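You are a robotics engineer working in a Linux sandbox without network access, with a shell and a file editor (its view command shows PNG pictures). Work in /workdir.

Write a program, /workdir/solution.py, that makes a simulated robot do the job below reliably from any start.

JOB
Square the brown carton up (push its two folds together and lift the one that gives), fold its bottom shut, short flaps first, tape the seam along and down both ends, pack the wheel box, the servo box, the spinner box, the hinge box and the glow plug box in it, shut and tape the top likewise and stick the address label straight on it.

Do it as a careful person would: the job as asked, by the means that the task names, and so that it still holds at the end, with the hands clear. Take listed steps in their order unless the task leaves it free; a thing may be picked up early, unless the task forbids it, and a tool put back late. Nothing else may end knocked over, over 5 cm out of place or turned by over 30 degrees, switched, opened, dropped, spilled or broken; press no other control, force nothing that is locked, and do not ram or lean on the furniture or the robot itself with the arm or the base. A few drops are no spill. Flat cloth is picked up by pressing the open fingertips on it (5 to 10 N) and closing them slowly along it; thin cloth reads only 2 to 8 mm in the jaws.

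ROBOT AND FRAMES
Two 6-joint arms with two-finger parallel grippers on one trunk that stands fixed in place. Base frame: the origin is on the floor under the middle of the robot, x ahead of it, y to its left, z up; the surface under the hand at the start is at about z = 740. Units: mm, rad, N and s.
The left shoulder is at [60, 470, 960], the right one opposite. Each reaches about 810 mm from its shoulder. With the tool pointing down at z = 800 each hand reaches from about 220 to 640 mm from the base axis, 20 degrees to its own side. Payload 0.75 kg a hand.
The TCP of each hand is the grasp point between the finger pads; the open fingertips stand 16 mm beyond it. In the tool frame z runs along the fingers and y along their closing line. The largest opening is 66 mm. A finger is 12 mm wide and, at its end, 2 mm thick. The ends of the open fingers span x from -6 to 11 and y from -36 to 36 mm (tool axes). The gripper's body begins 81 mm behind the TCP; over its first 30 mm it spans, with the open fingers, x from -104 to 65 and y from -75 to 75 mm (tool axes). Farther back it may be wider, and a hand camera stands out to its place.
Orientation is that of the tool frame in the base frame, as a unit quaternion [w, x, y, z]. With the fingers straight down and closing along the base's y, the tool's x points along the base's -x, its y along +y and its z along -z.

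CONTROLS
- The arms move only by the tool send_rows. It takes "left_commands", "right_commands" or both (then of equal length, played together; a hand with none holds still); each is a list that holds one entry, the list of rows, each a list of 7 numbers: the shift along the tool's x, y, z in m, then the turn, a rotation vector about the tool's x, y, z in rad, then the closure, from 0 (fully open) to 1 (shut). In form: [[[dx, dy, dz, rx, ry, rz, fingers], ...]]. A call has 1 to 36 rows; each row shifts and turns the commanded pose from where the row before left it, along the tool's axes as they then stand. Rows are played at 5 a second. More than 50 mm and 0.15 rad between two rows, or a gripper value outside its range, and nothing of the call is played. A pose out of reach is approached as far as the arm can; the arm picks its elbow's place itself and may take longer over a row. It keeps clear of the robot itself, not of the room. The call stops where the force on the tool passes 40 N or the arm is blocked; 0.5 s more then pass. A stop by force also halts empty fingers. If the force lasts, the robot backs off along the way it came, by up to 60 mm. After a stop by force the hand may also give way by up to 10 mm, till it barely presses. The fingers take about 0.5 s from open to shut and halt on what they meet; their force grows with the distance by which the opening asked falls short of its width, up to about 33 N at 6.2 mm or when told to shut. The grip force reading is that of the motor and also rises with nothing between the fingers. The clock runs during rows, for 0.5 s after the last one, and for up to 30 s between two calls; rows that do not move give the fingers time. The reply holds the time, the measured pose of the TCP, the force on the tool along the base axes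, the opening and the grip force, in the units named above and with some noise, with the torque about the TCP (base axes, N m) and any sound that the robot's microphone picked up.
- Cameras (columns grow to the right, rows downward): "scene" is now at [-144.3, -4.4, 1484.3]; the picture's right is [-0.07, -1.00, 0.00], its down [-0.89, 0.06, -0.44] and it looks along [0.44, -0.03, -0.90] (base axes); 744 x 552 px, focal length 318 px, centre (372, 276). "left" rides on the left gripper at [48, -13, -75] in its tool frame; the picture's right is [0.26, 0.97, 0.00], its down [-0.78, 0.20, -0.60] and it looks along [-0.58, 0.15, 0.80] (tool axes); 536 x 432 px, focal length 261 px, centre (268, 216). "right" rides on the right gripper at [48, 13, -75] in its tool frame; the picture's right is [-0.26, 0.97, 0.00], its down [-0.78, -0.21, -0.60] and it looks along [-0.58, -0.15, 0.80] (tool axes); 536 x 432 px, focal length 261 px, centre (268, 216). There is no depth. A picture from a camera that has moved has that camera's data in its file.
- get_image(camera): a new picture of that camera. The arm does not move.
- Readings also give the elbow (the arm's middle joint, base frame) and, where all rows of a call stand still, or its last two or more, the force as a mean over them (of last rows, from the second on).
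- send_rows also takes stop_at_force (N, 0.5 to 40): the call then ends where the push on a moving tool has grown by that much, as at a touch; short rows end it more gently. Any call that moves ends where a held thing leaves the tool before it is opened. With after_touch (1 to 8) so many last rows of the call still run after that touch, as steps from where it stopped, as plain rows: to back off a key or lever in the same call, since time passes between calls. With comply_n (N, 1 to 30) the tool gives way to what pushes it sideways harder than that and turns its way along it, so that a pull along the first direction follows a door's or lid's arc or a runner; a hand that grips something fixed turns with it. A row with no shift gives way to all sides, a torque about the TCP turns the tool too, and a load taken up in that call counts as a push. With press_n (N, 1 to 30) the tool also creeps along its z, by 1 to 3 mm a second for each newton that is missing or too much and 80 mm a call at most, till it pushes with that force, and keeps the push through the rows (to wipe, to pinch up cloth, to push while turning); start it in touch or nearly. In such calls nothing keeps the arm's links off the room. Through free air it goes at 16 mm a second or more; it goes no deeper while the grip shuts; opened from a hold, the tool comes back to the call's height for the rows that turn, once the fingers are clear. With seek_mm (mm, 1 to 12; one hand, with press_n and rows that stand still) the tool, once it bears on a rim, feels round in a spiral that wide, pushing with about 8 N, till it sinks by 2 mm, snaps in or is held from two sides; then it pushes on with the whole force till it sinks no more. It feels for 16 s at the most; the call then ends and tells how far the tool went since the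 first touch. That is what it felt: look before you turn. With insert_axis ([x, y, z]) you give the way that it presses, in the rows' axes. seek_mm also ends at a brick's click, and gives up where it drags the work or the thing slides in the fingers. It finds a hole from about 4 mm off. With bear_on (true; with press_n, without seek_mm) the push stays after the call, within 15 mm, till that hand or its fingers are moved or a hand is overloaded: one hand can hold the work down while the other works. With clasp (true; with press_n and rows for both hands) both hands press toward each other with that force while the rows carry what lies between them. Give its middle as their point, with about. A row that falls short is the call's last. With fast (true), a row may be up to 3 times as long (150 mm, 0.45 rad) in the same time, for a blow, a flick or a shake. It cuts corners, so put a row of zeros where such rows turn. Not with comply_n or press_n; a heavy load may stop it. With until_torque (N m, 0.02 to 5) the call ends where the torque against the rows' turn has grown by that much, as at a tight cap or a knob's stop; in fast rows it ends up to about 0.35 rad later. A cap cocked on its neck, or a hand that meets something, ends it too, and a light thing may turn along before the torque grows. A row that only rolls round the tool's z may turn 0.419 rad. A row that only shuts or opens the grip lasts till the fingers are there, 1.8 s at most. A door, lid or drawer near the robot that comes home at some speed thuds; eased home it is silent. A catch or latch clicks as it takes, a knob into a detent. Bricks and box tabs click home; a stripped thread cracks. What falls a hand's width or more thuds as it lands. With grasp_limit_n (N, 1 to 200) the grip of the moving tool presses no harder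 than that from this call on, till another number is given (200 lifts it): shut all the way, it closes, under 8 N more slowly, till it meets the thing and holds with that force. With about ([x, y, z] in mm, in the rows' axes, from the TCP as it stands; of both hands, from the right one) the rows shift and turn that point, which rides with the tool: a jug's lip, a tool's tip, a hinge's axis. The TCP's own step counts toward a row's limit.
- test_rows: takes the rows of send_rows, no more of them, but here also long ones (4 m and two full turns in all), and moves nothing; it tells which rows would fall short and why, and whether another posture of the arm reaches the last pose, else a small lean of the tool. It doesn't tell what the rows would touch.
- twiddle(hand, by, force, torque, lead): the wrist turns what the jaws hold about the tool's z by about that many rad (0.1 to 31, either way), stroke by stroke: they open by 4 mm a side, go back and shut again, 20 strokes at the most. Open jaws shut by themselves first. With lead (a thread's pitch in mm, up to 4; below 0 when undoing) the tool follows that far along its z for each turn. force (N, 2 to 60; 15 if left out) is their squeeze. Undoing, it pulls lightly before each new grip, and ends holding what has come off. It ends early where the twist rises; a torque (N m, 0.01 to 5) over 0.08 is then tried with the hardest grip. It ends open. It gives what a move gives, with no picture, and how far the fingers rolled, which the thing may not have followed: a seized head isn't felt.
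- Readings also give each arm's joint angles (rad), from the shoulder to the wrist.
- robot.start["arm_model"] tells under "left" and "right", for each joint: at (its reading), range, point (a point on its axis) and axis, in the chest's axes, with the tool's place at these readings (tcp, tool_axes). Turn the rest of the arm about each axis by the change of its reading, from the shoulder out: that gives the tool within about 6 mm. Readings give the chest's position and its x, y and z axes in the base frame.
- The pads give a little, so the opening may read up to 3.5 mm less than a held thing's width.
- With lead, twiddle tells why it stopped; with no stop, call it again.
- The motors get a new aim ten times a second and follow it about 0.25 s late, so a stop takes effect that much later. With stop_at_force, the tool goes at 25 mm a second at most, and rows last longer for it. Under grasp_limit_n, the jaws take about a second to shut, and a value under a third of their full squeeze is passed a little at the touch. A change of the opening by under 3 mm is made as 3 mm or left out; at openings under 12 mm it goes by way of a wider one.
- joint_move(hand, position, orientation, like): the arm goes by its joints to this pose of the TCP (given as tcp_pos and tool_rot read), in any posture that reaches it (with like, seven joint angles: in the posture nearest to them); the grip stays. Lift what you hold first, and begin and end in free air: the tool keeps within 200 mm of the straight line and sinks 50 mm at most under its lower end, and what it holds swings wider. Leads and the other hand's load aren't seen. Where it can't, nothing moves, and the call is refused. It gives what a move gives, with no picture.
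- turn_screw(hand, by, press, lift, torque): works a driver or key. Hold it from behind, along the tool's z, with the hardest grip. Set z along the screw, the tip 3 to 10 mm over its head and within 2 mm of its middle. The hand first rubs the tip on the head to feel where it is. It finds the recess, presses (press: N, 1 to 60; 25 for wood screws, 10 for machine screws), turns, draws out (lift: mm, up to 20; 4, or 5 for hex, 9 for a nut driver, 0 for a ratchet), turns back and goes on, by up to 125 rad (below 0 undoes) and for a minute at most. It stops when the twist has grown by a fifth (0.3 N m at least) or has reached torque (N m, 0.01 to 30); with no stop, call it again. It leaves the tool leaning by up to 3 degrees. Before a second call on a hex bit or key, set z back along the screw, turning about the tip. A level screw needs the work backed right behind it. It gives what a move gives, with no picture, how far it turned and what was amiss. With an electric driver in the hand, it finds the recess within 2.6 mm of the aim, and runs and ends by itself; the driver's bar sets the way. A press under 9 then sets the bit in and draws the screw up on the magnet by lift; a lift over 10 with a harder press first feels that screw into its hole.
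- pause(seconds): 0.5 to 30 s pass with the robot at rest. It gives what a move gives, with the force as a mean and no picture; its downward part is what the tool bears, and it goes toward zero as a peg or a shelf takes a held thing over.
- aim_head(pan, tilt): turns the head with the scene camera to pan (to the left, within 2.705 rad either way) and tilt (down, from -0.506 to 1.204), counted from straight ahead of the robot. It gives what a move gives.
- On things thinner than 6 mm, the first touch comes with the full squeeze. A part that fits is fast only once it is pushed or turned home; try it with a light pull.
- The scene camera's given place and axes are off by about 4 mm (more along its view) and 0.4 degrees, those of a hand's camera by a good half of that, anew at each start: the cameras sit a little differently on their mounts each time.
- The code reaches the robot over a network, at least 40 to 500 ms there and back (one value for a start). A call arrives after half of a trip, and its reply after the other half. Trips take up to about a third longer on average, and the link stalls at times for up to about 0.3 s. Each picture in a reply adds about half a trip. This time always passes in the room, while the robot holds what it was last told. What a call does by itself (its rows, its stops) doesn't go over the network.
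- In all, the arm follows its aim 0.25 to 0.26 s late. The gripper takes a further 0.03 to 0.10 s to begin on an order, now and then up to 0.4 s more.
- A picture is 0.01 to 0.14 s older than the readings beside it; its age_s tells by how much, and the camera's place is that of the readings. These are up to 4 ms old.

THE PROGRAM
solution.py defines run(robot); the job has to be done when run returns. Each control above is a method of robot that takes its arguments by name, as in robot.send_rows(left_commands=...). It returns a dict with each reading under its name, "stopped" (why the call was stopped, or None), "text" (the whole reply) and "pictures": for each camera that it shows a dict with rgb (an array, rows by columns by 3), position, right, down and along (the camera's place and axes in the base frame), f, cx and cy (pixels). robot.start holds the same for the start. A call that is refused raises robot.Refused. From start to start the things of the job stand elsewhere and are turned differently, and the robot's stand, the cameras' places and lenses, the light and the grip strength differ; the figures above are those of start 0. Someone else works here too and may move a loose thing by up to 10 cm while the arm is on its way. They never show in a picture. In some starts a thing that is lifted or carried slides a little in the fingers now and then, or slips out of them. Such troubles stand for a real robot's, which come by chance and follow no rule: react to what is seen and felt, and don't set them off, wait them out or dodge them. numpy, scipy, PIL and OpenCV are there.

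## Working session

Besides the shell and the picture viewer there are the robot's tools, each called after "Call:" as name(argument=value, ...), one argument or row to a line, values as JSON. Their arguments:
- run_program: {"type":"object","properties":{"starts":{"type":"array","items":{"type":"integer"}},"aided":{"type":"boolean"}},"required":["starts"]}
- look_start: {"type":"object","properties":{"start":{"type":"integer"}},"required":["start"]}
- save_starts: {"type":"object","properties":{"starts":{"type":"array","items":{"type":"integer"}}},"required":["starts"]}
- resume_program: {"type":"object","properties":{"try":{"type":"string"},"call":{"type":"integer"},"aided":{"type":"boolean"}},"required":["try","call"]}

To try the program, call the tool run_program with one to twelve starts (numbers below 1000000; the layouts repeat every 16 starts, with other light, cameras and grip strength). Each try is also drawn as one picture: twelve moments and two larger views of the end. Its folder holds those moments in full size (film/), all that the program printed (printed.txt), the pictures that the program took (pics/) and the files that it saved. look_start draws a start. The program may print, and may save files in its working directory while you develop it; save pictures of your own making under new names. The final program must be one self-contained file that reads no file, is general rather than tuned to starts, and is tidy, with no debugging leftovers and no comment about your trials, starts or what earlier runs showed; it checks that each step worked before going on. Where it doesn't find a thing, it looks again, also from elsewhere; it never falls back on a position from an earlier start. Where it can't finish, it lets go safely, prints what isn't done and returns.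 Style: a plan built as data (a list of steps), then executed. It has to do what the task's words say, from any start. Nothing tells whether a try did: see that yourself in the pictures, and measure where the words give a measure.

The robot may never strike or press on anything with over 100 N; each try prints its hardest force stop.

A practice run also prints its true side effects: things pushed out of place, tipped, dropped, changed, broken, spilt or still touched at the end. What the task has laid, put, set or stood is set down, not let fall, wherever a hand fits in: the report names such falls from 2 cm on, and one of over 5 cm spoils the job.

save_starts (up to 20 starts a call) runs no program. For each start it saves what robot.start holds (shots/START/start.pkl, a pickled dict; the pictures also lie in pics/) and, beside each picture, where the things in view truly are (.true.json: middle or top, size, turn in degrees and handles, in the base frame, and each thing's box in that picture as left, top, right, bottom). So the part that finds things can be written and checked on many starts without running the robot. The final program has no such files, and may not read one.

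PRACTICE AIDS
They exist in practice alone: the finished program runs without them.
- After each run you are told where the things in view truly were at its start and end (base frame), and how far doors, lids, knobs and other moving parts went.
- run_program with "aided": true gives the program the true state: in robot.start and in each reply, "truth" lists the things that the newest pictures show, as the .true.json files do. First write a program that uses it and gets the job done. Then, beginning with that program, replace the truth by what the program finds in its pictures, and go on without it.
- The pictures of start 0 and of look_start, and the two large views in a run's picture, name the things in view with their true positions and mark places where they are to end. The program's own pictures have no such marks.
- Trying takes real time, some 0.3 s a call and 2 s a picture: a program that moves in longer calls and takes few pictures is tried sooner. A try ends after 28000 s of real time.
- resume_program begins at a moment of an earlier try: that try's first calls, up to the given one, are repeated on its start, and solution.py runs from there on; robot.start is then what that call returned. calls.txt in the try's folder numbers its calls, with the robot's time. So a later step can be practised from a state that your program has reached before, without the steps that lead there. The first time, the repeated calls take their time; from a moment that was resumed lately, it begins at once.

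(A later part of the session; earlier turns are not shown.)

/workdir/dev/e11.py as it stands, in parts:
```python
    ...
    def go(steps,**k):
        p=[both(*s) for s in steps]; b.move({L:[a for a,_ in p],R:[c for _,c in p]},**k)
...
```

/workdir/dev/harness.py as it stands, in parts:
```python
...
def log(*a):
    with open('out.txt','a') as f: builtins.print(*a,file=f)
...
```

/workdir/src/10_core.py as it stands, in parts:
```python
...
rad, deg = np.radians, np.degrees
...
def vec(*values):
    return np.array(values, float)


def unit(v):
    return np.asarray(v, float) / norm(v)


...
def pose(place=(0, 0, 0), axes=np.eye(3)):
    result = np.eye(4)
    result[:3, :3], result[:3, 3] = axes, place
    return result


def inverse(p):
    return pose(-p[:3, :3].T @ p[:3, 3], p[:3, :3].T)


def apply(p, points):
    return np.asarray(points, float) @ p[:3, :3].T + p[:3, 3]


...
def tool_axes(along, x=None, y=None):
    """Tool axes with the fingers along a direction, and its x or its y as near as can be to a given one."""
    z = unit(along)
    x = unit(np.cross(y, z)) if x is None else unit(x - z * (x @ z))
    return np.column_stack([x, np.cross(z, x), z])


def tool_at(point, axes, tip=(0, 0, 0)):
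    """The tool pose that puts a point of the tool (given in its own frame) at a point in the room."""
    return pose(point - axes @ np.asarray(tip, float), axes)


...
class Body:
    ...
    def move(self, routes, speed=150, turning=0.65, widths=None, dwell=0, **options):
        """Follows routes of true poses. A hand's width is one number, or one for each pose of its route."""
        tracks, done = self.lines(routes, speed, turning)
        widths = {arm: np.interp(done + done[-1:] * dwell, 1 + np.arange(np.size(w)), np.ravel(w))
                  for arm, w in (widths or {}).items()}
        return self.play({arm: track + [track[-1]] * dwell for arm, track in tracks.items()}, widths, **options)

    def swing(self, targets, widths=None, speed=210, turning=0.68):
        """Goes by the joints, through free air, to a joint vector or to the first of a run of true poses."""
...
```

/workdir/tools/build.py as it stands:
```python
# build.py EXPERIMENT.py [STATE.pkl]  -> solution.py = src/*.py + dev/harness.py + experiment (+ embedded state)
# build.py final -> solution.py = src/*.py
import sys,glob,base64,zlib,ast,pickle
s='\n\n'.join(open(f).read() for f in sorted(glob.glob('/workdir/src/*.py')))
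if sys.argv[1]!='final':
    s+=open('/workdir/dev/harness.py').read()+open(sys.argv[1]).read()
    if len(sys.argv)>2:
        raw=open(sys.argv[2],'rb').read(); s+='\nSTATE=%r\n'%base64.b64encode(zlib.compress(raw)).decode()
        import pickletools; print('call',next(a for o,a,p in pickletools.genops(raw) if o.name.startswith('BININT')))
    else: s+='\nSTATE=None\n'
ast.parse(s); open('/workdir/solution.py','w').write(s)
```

```bash
cd /workdir && ls -la . src dev tools && wc -l src/* dev/*.py
```

```text
.:
total 72
drwxr-xr-x 10 agent agent  4096 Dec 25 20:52 .
drwxr-xr-x 22 root  root   4096 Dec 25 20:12 ..
drwxr-xr-x  2 agent agent  4096 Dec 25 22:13 dev
drwxr-xr-x  2 agent agent  4096 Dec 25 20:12 pics
drwxr-xr-x 32 agent agent  4096 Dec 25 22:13 runs
drwxr-xr-x 18 agent agent  4096 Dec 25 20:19 shots
-rw-r--r--  1 agent agent 20778 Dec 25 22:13 solution.py
drwxr-xr-x  2 agent agent  4096 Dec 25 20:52 src
drwxr-xr-x  3 agent agent  4096 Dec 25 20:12 start0
drwxr-xr-x  2 agent agent  4096 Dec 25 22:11 tools
drwxr-xr-x  2 agent agent  4096 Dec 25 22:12 v

dev:
total 92
drwxr-xr-x  2 agent agent 4096 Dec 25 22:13 .
drwxr-xr-x 10 agent agent 4096 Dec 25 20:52 ..
-rw-r--r--  1 agent agent 2151 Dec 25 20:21 base0.py
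-rw-r--r--  1 agent agent  351 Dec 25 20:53 cal2v.py
-rw-r--r--  1 agent agent  226 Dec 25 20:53 cal_start2.py
-rw-r--r--  1 agent agent 7213 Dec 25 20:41 core.py
-rw-r--r--  1 agent agent 1243 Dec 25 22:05 e10.py
-rw-r--r--  1 agent agent 4201 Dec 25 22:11 e11.py
-rw-r--r--  1 agent agent 2489 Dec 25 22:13 e12.py
-rw-r--r--  1 agent agent  598 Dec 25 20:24 e2.py
-rw-r--r--  1 agent agent  894 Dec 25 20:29 e3.py
-rw-r--r--  1 agent agent 1156 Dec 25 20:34 e4.py
-rw-r--r--  1 agent agent  954 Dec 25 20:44 e5.py
-rw-r--r--  1 agent agent  809 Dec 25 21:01 e6.py
-rw-r--r--  1 agent agent 1327 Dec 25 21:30 e7.py
-rw-r--r--  1 agent agent 1448 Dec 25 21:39 e8.py
-rw-r--r--  1 agent agent 1553 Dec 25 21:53 e9.py
-rw-r--r--  1 agent agent 3547 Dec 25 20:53 harness.py
-rw-r--r--  1 agent agent  905 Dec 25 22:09 lib1.py
-rw-r--r--  1 agent agent 1639 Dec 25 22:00 r1.py
-rw-r--r--  1 agent agent  438 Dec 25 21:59 r2.py

src:
total 24
drwxr-xr-x  2 agent agent  4096 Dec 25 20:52 .
drwxr-xr-x 10 agent agent  4096 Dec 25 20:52 ..
-rw-r--r--  1 agent agent 14730 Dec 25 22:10 10_core.py

tools:
total 56
drwxr-xr-x  2 agent agent 4096 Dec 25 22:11 .
drwxr-xr-x 10 agent agent 4096 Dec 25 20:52 ..
-rw-r--r--  1 agent agent  704 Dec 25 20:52 build.py
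-rw-r--r--  1 agent agent 3258 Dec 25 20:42 cal.py
-rw-r--r--  1 agent agent 2435 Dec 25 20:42 cal2.py
-rw-r--r--  1 agent agent 1971 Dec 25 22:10 dry.py
-rw-r--r--  1 agent agent  657 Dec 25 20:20 dump.py
-rw-r--r--  1 agent agent  143 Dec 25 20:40 fric.py
-rw-r--r--  1 agent agent 1663 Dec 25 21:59 geo.py
-rwxr-xr-x  1 agent agent   56 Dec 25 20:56 last
-rw-r--r--  1 agent agent  936 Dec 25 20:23 mont.py
-rw-r--r--  1 agent agent  325 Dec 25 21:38 off.py
-rw-r--r--  1 agent agent 1073 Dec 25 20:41 rect.py
-rwxr-xr-x  1 agent agent  312 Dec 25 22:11 show
  361 src/10_core.py
   41 dev/base0.py
    1 dev/cal2v.py
    4 dev/cal_start2.py
  120 dev/core.py
   21 dev/e10.py
   63 dev/e11.py
   41 dev/e12.py
   12 dev/e2.py
   17 dev/e3.py
   20 dev/e4.py
   15 dev/e5.py
   13 dev/e6.py
   24 dev/e7.py
   22 dev/e8.py
   30 dev/e9.py
   65 dev/harness.py
   16 dev/lib1.py
   32 dev/r1.py
    8 dev/r2.py
  926 total
```

```bash
cd /workdir && cat src/10_core.py
```

```text
import cv2
import numpy as np
from scipy.optimize import least_squares
from scipy.spatial.transform import Rotation

# Lengths are in mm, angles in rad unless a name or call says degrees. A pose is a 4x4 matrix.

PI = np.pi
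X, Y, Z = np.eye(3)
rad, deg = np.radians, np.degrees
norm = np.linalg.norm

BENCH = 740.0


class Trouble(Exception):
    """A step cannot be carried out or has not worked."""


# ---------------------------------------------------------------- geometry

def vec(*values):
    return np.array(values, float)


def unit(v):
    return np.asarray(v, float) / norm(v)


def wrap(angle, period=2 * PI):
    return (angle + period / 2) % period - period / 2


def rot(turn):
    return cv2.Rodrigues(np.asarray(turn, float))[0]


def rot_x(a):
    c, s = np.cos(a), np.sin(a)
    return np.array([[1, 0, 0], [0, c, -s], [0, s, c]])


def rot_y(a):
    c, s = np.cos(a), np.sin(a)
    return np.array([[c, 0, s], [0, 1, 0], [-s, 0, c]])


def rot_z(a):
    c, s = np.cos(a), np.sin(a)
    return np.array([[c, -s, 0], [s, c, 0], [0, 0, 1]])


def turn_of(matrix):
    return Rotation.from_matrix(matrix[:3, :3]).as_rotvec()


def pose(place=(0, 0, 0), axes=np.eye(3)):
    result = np.eye(4)
    result[:3, :3], result[:3, 3] = axes, place
    return result


def inverse(p):
    return pose(-p[:3, :3].T @ p[:3, 3], p[:3, :3].T)


def apply(p, points):
    return np.asarray(points, float) @ p[:3, :3].T + p[:3, 3]


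def shifted(p, by):
    return pose(p[:3, 3] + by, p[:3, :3])


def turned(p, turn, about):
    return pose(about, rot(turn)) @ pose(-np.asarray(about, float)) @ p


def blend(a, b, share):
    return pose(a[:3, 3] + share * (b[:3, 3] - a[:3, 3]), a[:3, :3] @ rot(share * turn_of(inverse(a) @ b)))


def gap(a, b):
    """Distance and angle between two poses."""
    return norm(a[:3, 3] - b[:3, 3]), norm(turn_of(inverse(a) @ b))


def between(keys, parts=4):
    """Rows of numbers in even steps from each key row to the next."""
    keys = np.array(keys, float)
    return [keys[0]] + [a + (b - a) * (k + 1) / parts for a, b in zip(keys, keys[1:]) for k in range(parts)]


def heading(angle):
    return vec(np.cos(angle), np.sin(angle), 0)


def yaw_of(v):
    return np.arctan2(v[1], v[0])


def tool_axes(along, x=None, y=None):
    """Tool axes with the fingers along a direction, and its x or its y as near as can be to a given one."""
    z = unit(along)
    x = unit(np.cross(y, z)) if x is None else unit(x - z * (x @ z))
    return np.column_stack([x, np.cross(z, x), z])


def tool_at(point, axes, tip=(0, 0, 0)):
    """The tool pose that puts a point of the tool (given in its own frame) at a point in the room."""
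    return pose(point - axes @ np.asarray(tip, float), axes)


# ---------------------------------------------------------------- one arm

UPPER_ARM, FOREARM, HAND = vec(59.55, 0, 300), 300.0, 199.75
JOINT_LOW = vec(-3.054, -1.815, 0.035, -3.054, -1.832, -3.054)
JOINT_HIGH = vec(3.054, 1.221, 3.106, 3.054, 2.199, 3.054)
FULL_OPENING = 66.0


class Arm:
    """Kinematics, calibration and friction model of one arm. Joint vectors are as the motors read them."""

    def __init__(self, side, start):
        self.side = side
        self.sign = 1 if side == 'right' else -1
        self.shoulder = vec(*start['arm_model'][side]['point'][1]) + vec(*start['chest position']).round()
        self.errors = np.zeros(18)  # joint zeros (6), base shift and turn (6), camera shift and turn (6)
        self.take(start)
        self.restart()
        self.closure = 0.0

    def take(self, reply):
        w, x, y, z = reply[self.side + '_tool_rot']
        self.read_pose = pose(reply[self.side + '_tcp_pos'], Rotation.from_quat([x, y, z, w]).as_matrix())
        self.joints = np.delete(reply[self.side + '_joint angles'], 2)
        self.force = vec(*reply[self.side + '_ft_force'])
        self.width = reply[self.side + '_width']

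    def restart(self):
        """The commanded pose has become the measured one."""
        self.commanded = self.read_pose.copy()
        self.aim = self.joints.copy()
        self.lean = np.zeros(6)
        self.trim = np.zeros(6)

    def chain(self, q):
        """Elbow, wrist and tool pose of the ideal arm."""
        s = self.sign
        upper = rot_z(s * q[0]) @ rot_y(q[1])
        fore = upper @ rot_y(q[2])
        elbow = self.shoulder + upper @ UPPER_ARM
        wrist = elbow + FOREARM * fore[:, 2]
        axes = fore @ rot_z(s * q[3]) @ rot_y(q[4]) @ rot_z(s * q[5])
        return elbow, wrist, pose(wrist + HAND * axes[:, 2], axes)

    def ideal(self, q):
        return self.chain(q)[2]

    def base_error(self, errors):
        return shifted(turned(np.eye(4), errors[9:12], self.shoulder), errors[6:9])

    def true(self, q, errors=None):
        errors = self.errors if errors is None else errors
        return self.base_error(errors) @ self.ideal(q + errors[:6])

    @property
    def at(self):
        """Where the tool truly is."""
        return self.true(self.joints) @ inverse(self.ideal(self.joints)) @ self.read_pose

    @property
    def goal(self):
        """Where the tool is meant to be."""
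        return self.true(self.aim)

    def postures(self, target):
        """The joint vectors (wrist bent one way or the other) that put the tool at a true pose."""
        p, s = inverse(self.base_error(self.errors)) @ target, self.sign
        w = p[:3, 3] - HAND * p[:3, 2] - self.shoulder
        upper = norm(UPPER_ARM)
        cosine = (w @ w - upper ** 2 - FOREARM ** 2) / (2 * upper * FOREARM)
        if abs(cosine) > 0.995:
            return []
        bend, kink = np.arccos(cosine), np.arctan2(UPPER_ARM[0], UPPER_ARM[2])
        slope = np.arctan2(np.hypot(w[0], w[1]), w[2])
        lift = slope - np.arctan2(FOREARM * np.sin(bend), upper + FOREARM * np.cos(bend)) - kink
        m = (rot_z(yaw_of(w)) @ rot_y(lift + bend + kink)).T @ p[:3, :3]
        return [vec(s * yaw_of(w), lift, bend + kink, s * np.arctan2(k * m[1, 2], k * m[0, 2]),
                    k * np.arccos(np.clip(m[2, 2], -1, 1)), s * np.arctan2(k * m[2, 1], -k * m[2, 0]))
                - self.errors[:6] for k in (1, -1)]

    @staticmethod
    def slack(q):
        return min((q - JOINT_LOW).min(), (JOINT_HIGH - q).min())

    def follow(self, poses, q=None):
        """The joints along a run of true poses, or None where the arm cannot follow it."""
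        q, track = self.aim if q is None else q, []
        for p in poses:
            options = [q + wrap(option - q) for option in self.postures(p)]
            if not options:
                return None
            q = min(options, key=lambda option: np.abs(option - q).sum())
            if self.slack(q) < 0.02:
                return None
            track.append(q)
        return track

    def posture_for(self, poses):
        """The joints at the first pose from which the arm follows the whole run most easily, or None."""
        dense = poses[:1] + [blend(a, b, k / 4) for a, b in zip(poses, poses[1:]) for k in range(1, 5)]
        best, least = None, np.inf
        for q in self.postures(poses[0]):
            track = self.follow(dense, wrap(q))
            if track:
                cost = np.abs(track[0] - self.aim).sum() + 20 * max(0, 0.25 - min(map(self.slack, track)))
                if cost < least:
                    best, least = track[0], cost
        return best

    def command_for(self, q):
        """Aims at these joints; returns the joints to command, given that each trails by its friction."""
        self.lean = np.clip(self.lean + (q - self.aim) / 0.0015, -1, 1)
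        self.aim = q
        reach = norm((self.chain(q)[1] - self.shoulder)[:2])
        rising = vec(-3, 2, 0, -3, -2, -4)
        falling = vec(2, 18 + 0.048 * reach, 15, 4, 4.5, 2)
        lag = (rising + falling + self.lean * (rising - falling)) / 2000
        return np.clip(q - lag - self.trim, JOINT_LOW + 0.004, JOINT_HIGH - 0.004)


# ---------------------------------------------------------------- both arms and the head

ROW_TIME, ROWS_PER_CALL = 0.2, 36


def closure_for(width):
    return float(np.clip(1 - width / FULL_OPENING, 0, 1))


class Body:
    """Moves the arms to true poses."""

    def __init__(self, robot):
        self.robot = robot
        self.reply = robot.start
        self.left, self.right = Arm('left', robot.start), Arm('right', robot.start)
        self.arms = (self.left, self.right)

    def call(self, control, **arguments):
        reply = getattr(self.robot, control)(**arguments)
        if 'left_tcp_pos' in reply:
            self.reply = reply
            for arm in self.arms:
                arm.take(reply)
        return reply

    def anchor(self, arm):
        """Makes the commanded pose known again, with the hand in free air."""
        target = arm.ideal(arm.joints - vec(0, 0.015, 0.005, 0, 0, 0))
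        x, y, z, w = Rotation.from_matrix(target[:3, :3]).as_quat().tolist()
        try:
            self.call('joint_move', hand=arm.side, position=target[:3, 3].tolist(), orientation=[w, x, y, z],
                      like=np.insert(arm.joints, 2, 0).tolist())
        except self.robot.Refused:
            return
        arm.restart()
        arm.commanded = target

    def play(self, tracks, widths=None, **options):
        """Plays joint tracks, one entry a row. Returns why it was stopped, or None."""
        count = max(len(track) for track in tracks.values())
        poses, closures = {}, {}
        for arm, track in tracks.items():
            track = list(track) + [track[-1]] * (count - len(track))
            poses[arm] = [arm.commanded] + [arm.ideal(arm.command_for(q)) for q in track]
            width = (widths or {}).get(arm)
            closures[arm] = ([arm.closure] * count if width is None else
                             [closure_for(w) for w in np.broadcast_to(width, count)])
        rows = {arm: [] for arm in tracks}
        for i in range(count):
            steps = [gap(p[i], p[i + 1]) for p in poses.values()]
            parts = int(max(max(d / 49, a / 0.147) for d, a in steps)) + 1
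            for arm, p in poses.items():
                for k in range(parts):
                    step = inverse(blend(p[i], p[i + 1], k / parts)) @ blend(p[i], p[i + 1], (k + 1) / parts)
                    rows[arm].append([*(step[:3, 3] / 1000).tolist(), *turn_of(step).tolist(), closures[arm][i]])
        for arm in tracks:
            arm.commanded, arm.closure = poses[arm][-1], closures[arm][-1]
        for first in range(0, len(rows[arm]), ROWS_PER_CALL):
            commands = {arm.side + '_commands': [rows[arm][first:first + ROWS_PER_CALL]] for arm in tracks}
            reply = self.call('send_rows', **commands, **options)
            stop = reply['stopped'] or next((key for key in reply if 'out of reach' in key), None)
            if stop:
                for arm in tracks:
                    arm.restart()
                return stop
        return None

    def lines(self, routes, speed, turning):
        """Joint tracks along straight lines through the poses of each route, the arms keeping step,
        and how many legs of the routes are done after each row."""
        routes = {arm: [arm.goal] + (route if isinstance(route, list) else [route]) for arm, route in routes.items()}
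        poses, done = {arm: [] for arm in routes}, []
        for i in range(max(len(route) for route in routes.values()) - 1):
            legs = {arm: (route[min(i, len(route) - 1)], route[min(i + 1, len(route) - 1)])
                    for arm, route in routes.items()}
            time = max(max(d / speed, a / turning) for d, a in (gap(*leg) for leg in legs.values()))
            count = max(1, int(np.ceil(time / ROW_TIME - 0.05)))
            done += [i + (k + 1) / count for k in range(count)]
            for arm, leg in legs.items():
                poses[arm] += [blend(*leg, (k + 1) / count) for k in range(count)]
        tracks = {arm: arm.follow(poses[arm]) for arm in routes}
        for arm, track in tracks.items():
            if track is None:
                raise Trouble(f'the {arm.side} arm cannot reach {routes[arm][-1][:3, 3].round()}')
        return tracks, done

    def move(self, routes, speed=150, turning=0.65, widths=None, dwell=0, **options):
        """Follows routes of true poses. A hand's width is one number, or one for each pose of its route."""
        tracks, done = self.lines(routes, speed, turning)
        widths = {arm: np.interp(done + done[-1:] * dwell, 1 + np.arange(np.size(w)), np.ravel(w))
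                  for arm, w in (widths or {}).items()}
        return self.play({arm: track + [track[-1]] * dwell for arm, track in tracks.items()}, widths, **options)

    def swing(self, targets, widths=None, speed=210, turning=0.68):
        """Goes by the joints, through free air, to a joint vector or to the first of a run of true poses."""
        ends = {}
        for arm, target in targets.items():
            ends[arm] = arm.posture_for(target) if isinstance(target, list) else target
            if ends[arm] is None:
                raise Trouble(f'the {arm.side} arm cannot follow a path from {target[0][:3, 3].round()}')
        shares = np.linspace(0, 1, 41)
        times = np.zeros(len(shares) - 1)
        for arm, end in ends.items():
            poses = [arm.ideal(arm.aim + share * (end - arm.aim)) for share in shares]
            steps = np.array([gap(a, b) for a, b in zip(poses, poses[1:])]) / (speed, turning)
            times = np.maximum(times, np.maximum(steps.max(1), np.abs(end - arm.aim).max() / 40 / 1.2))
        clock = np.r_[0, np.cumsum(times + 1e-6)]
        shares = np.interp(np.linspace(0, clock[-1], int(np.ceil(clock[-1] / ROW_TIME)) + 1)[1:], clock, shares)
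        return self.play({arm: [arm.aim + share * (end - arm.aim) for share in shares] for arm, end in ends.items()},
                         widths)

    def settle(self, *arms, within=1.2, tries=3):
        """Works off what is left between where the hands are and where they are meant to be."""
        for _ in range(tries):
            off = [arm for arm in arms if gap(arm.at, arm.goal)[0] > within]
            if not off:
                return
            for arm in off:
                miss = arm.joints - arm.aim
                moved = np.abs(miss) > 0.0012
                same_way = moved & (np.sign(-miss) == np.sign(arm.lean))
                arm.trim = np.clip(arm.trim + np.where(same_way, miss, 0), -0.06, 0.06)
                arm.lean = np.where(moved, np.sign(-miss), arm.lean)
            self.play({arm: [arm.aim] * 2 for arm in off})

    def grip(self, widths, rows=4, **options):
        return self.play({arm: [arm.aim] * rows for arm in widths}, widths, **options)
```

```bash
cd /workdir && cat dev/harness.py && cat dev/e11.py && echo ------- && cat dev/e12.py | sed -n '1,200p'
```

```text
# ================= development harness =================
import pickle, builtins, base64, traceback, zlib
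np.set_printoptions(precision=1, suppress=True, linewidth=200)
def log(*a):
    with open('out.txt','a') as f: builtins.print(*a,file=f)
class Spy:
    def __init__(s,robot): s.r=robot; s.start=robot.start; s.Refused=robot.Refused; s.n=0; s.truth={}; s.k=0; s.t=0
    def __getattr__(s,name):
        f=getattr(s.r,name)
        def g(**kw):
            r=f(**kw)
            if name!='test_rows': s.n+=1
            s.t=r.get('t',s.t)
            if 'truth' in r and name=='get_image': s.truth.update({t['name']:t for t in r['truth']}); s.new=[t['name'] for t in r['truth']]
            extra=[l for l in r['text'].split('\n') if not l.startswith(('t:','left_','right_','left joints','right joints','chest','head','stops so','taken'))]
            if extra and name!='test_rows': log('   TEXT',s.n,[e[:200] for e in extra])
            return r
        return g
_play=Body.play
VERB=[1]
def _p(self,tracks,widths=None,**o):
    goals={a:a.true(t[-1]) for a,t in tracks.items()}
    r=_play(self,tracks,widths,**o)
    if VERB[0]:
      for a,g in goals.items():
        log(f'{self.robot.n:3d} {self.robot.t:5.0f}s',a.side[0],'goal',g[:3,3].round(),'err',a.at[:3,3]-g[:3,3],'%.1f'%deg(gap(a.at,g)[1]),'F',a.force,'w',a.width,'g',self.reply[a.side+'_grasp_force'],'STOP' if r else '')
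    return r
Body.play=_p
def snap(b,*cams,keys=()):
    b.robot.truth={}
    for c in cams or ('scene',):
        r=b.call('get_image',camera=c); p=r['pictures'][c]; b.robot.k+=1
        cv2.imwrite(f's{b.robot.k:02d}_{c[0]}.png',p['rgb'][:,:,::-1])
    T=b.robot.truth
    log(f'   snap{b.robot.k} call {b.robot.n}',' '.join(''.join(w[0] for w in n.split()[2:])+'='+str(int(t['now'])) for n,t in sorted(T.items()) if 'now' in t and 'brown' in n),*[(n.split()[-1],t['centre'],t['yaw'],t['tilt']) for n,t in T.items() if n=='brown carton' or any(k in n for k in keys)])
    return T
def save(obj,b,name):
    r=b.robot; b.robot=None; rep=b.reply; b.reply={k:v for k,v in rep.items() if k not in('pictures','truth')}
    def plain(o):
        return o
    import sys,types
    m=sys.modules.setdefault('sol',types.ModuleType('sol'))
    for k,v in list(globals().items()):
        if isinstance(v,type) and v.__module__ in('<run_path>','__main__','sol'): v.__module__='sol'; setattr(m,k,v)
    pickle.dump((r.n,obj),open(f'state_{name}.pkl','wb')); b.robot=r; b.reply=rep
    log('== saved',name,'at call',r.n,'t',r.t)
def restore(robot):
    import sys,types
    m=sys.modules.setdefault('sol',types.ModuleType('sol'))
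    for k,v in list(globals().items()):
        if isinstance(v,type) and v.__module__ in('<run_path>','__main__','sol'): v.__module__='sol'; setattr(m,k,v)
    n,obj=pickle.loads(zlib.decompress(base64.b64decode(STATE))); robot.n=n
    b=getattr(obj,'body',obj); b.robot=robot
    return obj
def run(robot):
    try: experiment(Spy(robot))
    except Exception: log(traceback.format_exc())
CAL2={'left':[0.02266, 0.0066, 0.00244, -0.07545, -0.01612, -0.01877, -2.58425, -2.8796, 0.54702, 0.002, -0.0053, -0.00029, -0.30448, 3.2258, 1.61033, 0.00145, 0.00406, 0.00016],'right':[0.0128, -0.00071, -0.0074, -0.0345, -0.03146, 0.02749, -6.64075, 0.21559, 0.07606, -1e-05, 0.00407, 0.00021, 1.32824, -0.99176, 0.34194, 0.00211, -0.00087, 4e-05]}
def begin2(robot):
    if STATE: return restore(robot)
    b=Body(robot)
    for a in b.arms: a.errors=np.array(CAL2[a.side]); b.anchor(a)
    b.call('aim_head',pan=-0.1,tilt=0.9)
    return b
def parts(T):
    for n,t in T.items():
        if n.startswith('brown') and 'inside' not in n: log('      ',n[13:] or 'front',t['centre'],t.get('yaw'),t.get('tilt'),t.get('now',''))
LONG,WIDE,CARD=220.,150.,3.5
def corner(skew): return vec(LONG/2+WIDE/2*np.cos(skew),-WIDE/2*np.sin(skew),0)
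def cradle(arm,frame,skew,width,swivel,pivot=0,squeeze=0,level=0,flip=1):
    """both fingertips on the walls that meet at a fold"""
    s=-arm.sign
    d1,d2=-s*X,s*vec(-np.cos(skew),np.sin(skew),0)
    along=s*vec(-np.cos(swivel),np.sin(swivel),0)
    point=s*corner(skew)-CARD/np.sin(skew/2)*unit(d1+d2)
    a,c=width*np.cos(skew-swivel)/np.sin(skew),width*np.cos(swivel)/np.sin(skew)
    mid=point+(a*d1+c*d2)/2-squeeze*unit(s*corner(skew))+level*Z
    axes=tool_axes(along*np.cos(pivot)+Z*np.sin(pivot),x=flip*Z)
    edge=2.5-8.5*np.clip(flip*pivot/.2,-1,1)*-1
    return frame@tool_at(mid,axes,(edge,0,17))
def experiment(robot):
    b=begin2(robot); L,R=b.arms
    F=pose((420,-120,0))
    def tip(arm,y,z,t): return F@tool_at(vec(0,y,z),tool_axes((0,arm.sign*np.sin(rad(t)),-np.cos(rad(t))),x=X),(0,2*arm.sign,17))
    later=lambda a:[tool_at(vec(420,-100-120*a.sign,900),tool_axes(a.sign*Y,x=X)),tool_at(vec(420,-100-120*a.sign,900),tool_axes(a.sign*Y,x=-Z))]
    b.swing({L:[tip(L,232,800,31)]+later(L),R:[tip(R,-162,800,40)]+later(R)},widths={L:0,R:0})
    b.move({L:tip(L,226,744,31),R:tip(R,-157,749,40)},speed=60); b.settle(L,R,tries=1)
    b.move({L:[tip(L,220,744,31),tip(L,202,744,31)],R:[tip(R,-150,749,40),tip(R,-132,749,40)]},speed=20)
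    def both(a,press,sh):
        C=vec(-sh,743.5)+150*vec(-np.cos(rad(a)),np.sin(rad(a))); d=unit(vec(220-sh,743.5)-C)
        return tip(L,220-sh-press,744,np.interp(a,(60,90),(31,40))),tip(R,*(C+press*d),40)
    def go(steps,**k):
        p=[both(*s) for s in steps]; b.move({L:[a for a,_ in p],R:[c for _,c in p]},**k)
    go([(9,18,0),(17,16,0)],speed=30)
    go([(25,10,0),(35,5,10),(45,3,25),(60,2,50),(75,2,70),(90,2,70)],speed=80); snap(b)
    go([(75,1,70),(60,0,70),(45,-3,70),(33,-12,70)],speed=80)
    b.move({L:shifted(L.goal,vec(0,20,70)),R:shifted(R.goal,vec(0,-20,20))})
    T=snap(b); parts(T)
    save(b,b,'open')
    x0,yB,th=425,-190,rad(38)
    if T: x0,yB,th=T['brown carton']['centre'][0],T['brown carton']['centre'][1]-110,rad(T['brown carton left wall']['now'])
    def lying(skew,rock):
        F=pose((x0,yB,743.5),rot_x(rock)@np.column_stack([Y,Z,X]))
        return F@pose((110-75*np.cos(skew),75*np.sin(skew),0))
    r=lambda rock,sq=0,w=36:cradle(R,lying(th,rad(rock)),th,w,th-rad(18-min(rock,18)),squeeze=sq)
    l=lambda sq=0,w=36:cradle(L,lying(th,rad(20)),th,w,0,squeeze=sq)
    b.move({R:shifted(r(0,w=50),-50*r(0)[:3,2])},widths={R:50,L:50}); b.move({R:r(0)},speed=60,widths={R:36},dwell=2); snap(b)
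    b.move({R:[r(10),r(20)],L:[L.goal,shifted(l(),-60*l()[:3,2])]},speed=60,widths={L:50}); snap(b)
    b.move({L:l()},speed=60,widths={L:36},dwell=2); snap(b,'scene','left','right')
    def held(x,y,z,az,roll,incl,skew,w,sl,sr,pivot,sq):
        skew=rad(skew); c=corner(skew)
        F=pose((x,y,740+z),rot_z(rad(az-90))@rot_y(rad(roll))@rot_x(rad(incl)-yaw_of(c))@np.column_stack([Y,Z,X]))
        return cradle(L,F,skew,w,sl*skew,rad(pivot),sq),cradle(R,F,skew,w,sr*skew,rad(pivot),sq),w
    def carry(keys,**k):
        p=[held(*q) for q in between(keys,3)][1:]; w=[q[2] for q in p]
        b.move({L:[q[0] for q in p],R:[q[1] for q in p]},widths={L:w,R:w},**k)
    c=lying(th,rad(20))[:3,3]; inc=20+deg(yaw_of(corner(th)))
    K=[(c[0],c[1],c[2]-740,90,0,inc,deg(th),36,0,1,0,0),(c[0],c[1],100,90,0,0,60,44,.25,.7,0,3),(c[0],c[1],150,90,0,0,85,56,.45,.5,0,3),
       (410,-100,190,95,45,0,88,56,.5,.45,10,3),(400,-100,160,100,90,0,90,56,.5,.45,25,3),(400,-100,121,100,90,0,90,56,.5,.45,25,3),
       (400,-100,124,100,90,0,127,66,.5,.45,25,3),(400,-100,124,112,90,0,100,66,.5,.35,25,0),(400,-100,124,124,90,0,88,66,.5,.25,25,-2)]
    carry(K[0:3],speed=80); snap(b)
    carry(K[2:5]); snap(b)
    carry(K[4:6],speed=60); snap(b)
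    carry(K[5:7],speed=30); snap(b)
    carry(K[6:9],speed=80); snap(b)
    b.move({a:shifted(a.goal,-60*a.goal[:3,2]+20*Z) for a in b.arms}); parts(snap(b))
    save(b,b,'stand')
-------
def parts(T):
    for n,t in T.items():
        if n.startswith('brown') and 'inside' not in n: log('      ',n[13:] or 'front',t['centre'],t.get('yaw'),t.get('tilt'),t.get('now',''))
LONG,WIDE,CARD=220.,150.,3.5
def corner(skew): return vec(LONG/2+WIDE/2*np.cos(skew),-WIDE/2*np.sin(skew),0)
def cradle(arm,frame,skew,width,swivel,pivot=0,squeeze=0,level=0,flip=1):
    """both fingertips on the walls that meet at a fold"""
    s=-arm.sign
    d1,d2=-s*X,s*vec(-np.cos(skew),np.sin(skew),0)
    along=s*vec(-np.cos(swivel),np.sin(swivel),0)
    point=s*corner(skew)-CARD/np.sin(skew/2)*unit(d1+d2)
    a,c=width*np.cos(skew-swivel)/np.sin(skew),width*np.cos(swivel)/np.sin(skew)
    mid=point+(a*d1+c*d2)/2-squeeze*unit(s*corner(skew))+level*Z
    axes=tool_axes(along*np.cos(pivot)+Z*np.sin(pivot),x=flip*Z)
    edge=2.5-8.5*np.clip(flip*pivot/.2,-1,1)*-1
    return frame@tool_at(mid,axes,(edge,0,17))
def experiment(robot):
    b=begin2(robot); L,R=b.arms; VERB[0]=0
    F=pose((410,-120,0)); dz={L:0,R:0}
    def tip(arm,y,z,t): return F@tool_at(vec(0,y,z+dz[arm]),tool_axes((0,arm.sign*np.sin(rad(t)),-np.cos(rad(t))),x=X),(0,2*arm.sign,17))
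    def now(arm): return apply(inverse(F)@arm.at,(0,2*arm.sign,17))-(0,0,dz[arm])
    later=lambda a:[tool_at(vec(420,-100-120*a.sign,900),tool_axes(a.sign*Y,x=X)),tool_at(vec(420,-100-120*a.sign,900),tool_axes(a.sign*Y,x=-Z))]
    b.swing({L:[tip(L,232,800,31)]+later(L),R:[tip(R,-162,800,40)]+later(R)},widths={L:0,R:0})
    b.move({L:tip(L,232,736,31),R:tip(R,-162,736,40)},speed=60,dwell=2); log('touch',now(L),now(R),L.force,R.force)
    dz={L:now(L)[2]-742,R:now(R)[2]-742.5}
    def both(a,press,zr):
        C=vec(0,743.5+zr-748.7)+150*vec(-np.cos(rad(a)),np.sin(rad(a))); d=unit(vec(220,743.5)-C)
        return tip(L,220-press,741.5,31),tip(R,*(C+press*d),40)
    def go(steps,zr,**k):
        p=[both(*s,zr) for s in steps]; b.move({L:[a for a,_ in p],R:[c for _,c in p]},**k)
        return f'{now(L)[1:]} {now(R)[1:]}'
    for seq in ([(2,18)],[(2,6),(12,6),(12,18)]):
      for zr in (751,748,745):
        b.move({L:tip(L,230,747,31),R:tip(R,-160,756,40)},speed=60)
        s0=go([(2,-8)],zr,speed=40,dwell=1)
        s1=go(seq,zr,speed=25)
        s2=go([(17,16),(25,10)],zr,speed=40)
        log(seq,zr,s0,'|',s1,'|',s2); T=snap(b)
        go([(12,5),(2,0),(2,-10)],zr,speed=50)
        T=snap(b); t=T.get('brown carton')
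        if t: F=pose(vec(t['centre'][0]-8,t['centre'][1],0),rot_z(rad(t['yaw']+90)))@pose((0,-110,0))
```

```bash
cd /workdir && python3 - <<'E'
s=open('dev/e11.py').read()
old=s[s.index("    F=pose((420,-120,0))"):s.index("    def go(steps")]
new='''    F=pose((412,-120,0)); dz={L:0,R:0}
    def tip(arm,y,z,t): return F@tool_at(vec(0,y,z+dz[arm]),tool_axes((0,arm.sign*np.sin(rad(t)),-np.cos(rad(t))),x=X),(0,2*arm.sign,17))
    def now(arm): return apply(inverse(F)@arm.at,(0,2*arm.sign,17))-(0,0,dz[arm])
    later=lambda a:[tool_at(vec(420,-100-120*a.sign,900),tool_axes(a.sign*Y,x=X)),tool_at(vec(420,-100-120*a.sign,900),tool_axes(a.sign*Y,x=-Z))]
    b.swing({L:[tip(L,232,800,31)]+later(L),R:[tip(R,-162,800,40)]+later(R)},widths={L:0,R:0})
    b.move({L:tip(L,232,736,31),R:tip(R,-162,736,40)},speed=60,dwell=2); log('touch',now(L),now(R),L.force,R.force)
    if not globals().get('DRY'): dz={L:now(L)[2]-742,R:now(R)[2]-742.5}
    b.move({L:tip(L,230,747,31),R:tip(R,-160,756,40)},speed=60)
    def both(a,press,sh):
        C=vec(-sh,743.5)+150*vec(-np.cos(rad(a)),np.sin(rad(a))); d=unit(vec(220-sh,743.5)-C)
        return tip(L,220-sh-press,np.interp(a,(20,40),(741.5,745)),np.interp(a,(60,90),(31,40))),tip(R,*(C+press*d+(0,2*(a<20))),40)
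'''
s=s.replace(old,new)
s=s.replace("    go([(9,18,0),(17,16,0)],speed=30)","    go([(2,-8,0)],speed=40,dwell=1); go([(2,18,0)],speed=25); go([(17,16,0)],speed=40)")
open('dev/e11.py','w').write(s)
E
python3 tools/build.py dev/e11.py && python3 tools/dry.py | tail -30; cat tools/show tools/last
```

```text
   6s 26 l[412. 119. 816.] r[ 412. -291.  814.] {'lq5': 0.03, 'rq5': 0.01}
   8s 8 l[412. 119. 752.] r[ 412. -291.  750.] {'lbench': 26.27, 'rbench': 19.19, 'rfeed': 10.0}
touch [  0. 232. 736.] [  -0. -162.  736.] [0.  0.5 1.5] [0.  0.  0.1]
   9s 2 l[412. 117. 763.] r[ 412. -289.  770.] {'lbench': 31.77, 'rfeed': 10.0}
  10s 2 l[412. 115. 757.] r[ 412. -287.  765.] {'lbench': 31.77, 'rfeed': 10.0}
  12s 6 l[412.  89. 757.] r[ 412. -261.  765.] {'lbench': 31.77, 'rfeed': 10.0}
  14s 5 l[412.  91. 757.] r[ 412. -257.  802.] {'lbench': 31.77, 'rfeed': 10.0}
  17s 13 l[412.  37. 759.] r[ 412. -198.  907.] {'lbench': 28.19}
  20s 12 l[412.  49. 759.] r[ 412. -337.  842.] {'lbench': 29.41}
  22s 3 l[412.  69. 829.] r[ 412. -357.  862.] 
save open
  23s 4 r[ 422. -313.  839.] 
  25s 5 r[ 422. -285.  828.] {'rfeed': 12.7}
  27s 8 r[ 422. -310.  798.] l[423.  50. 846.] {'rbench': 11.5, 'rfeed': -0.5}
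  29s 7 l[422.  -6. 826.] {'lbench': 43.13}
  31s 7 l[422. -30. 895.] r[ 422. -285.  889.] {'lbench': 46.99, 'rfeed': -0.5}
  36s 18 l[382.  17. 917.] r[ 415. -218.  917.] 
  38s 6 l[382.  17. 878.] r[ 415. -218.  878.] 
  40s 7 l[386. -18. 881.] r[ 407. -187.  881.] 
  42s 6 l[336.   1. 881.] r[ 454. -213.  881.] 
  43s 3 l[298.  40. 927.] r[ 474. -263.  927.] 
save stand
#!/bin/bash
# show [crop] [cols] [scale]: out.txt and montage of the scene snaps of the last run
D=$(/workdir/tools/last); cat $D/out.txt | sed 's/  */ /g'; rm -f /workdir/v/a.png
python3 /workdir/tools/mont.py /workdir/v/a.png ${2:-4} ${3:-1.3} $(for f in $D/s*_s.png; do echo $f:g:${1:-200,130,560,400}; done)
#!/bin/bash
ls -d /workdir/runs/[0-9]* | sort | tail -1
```

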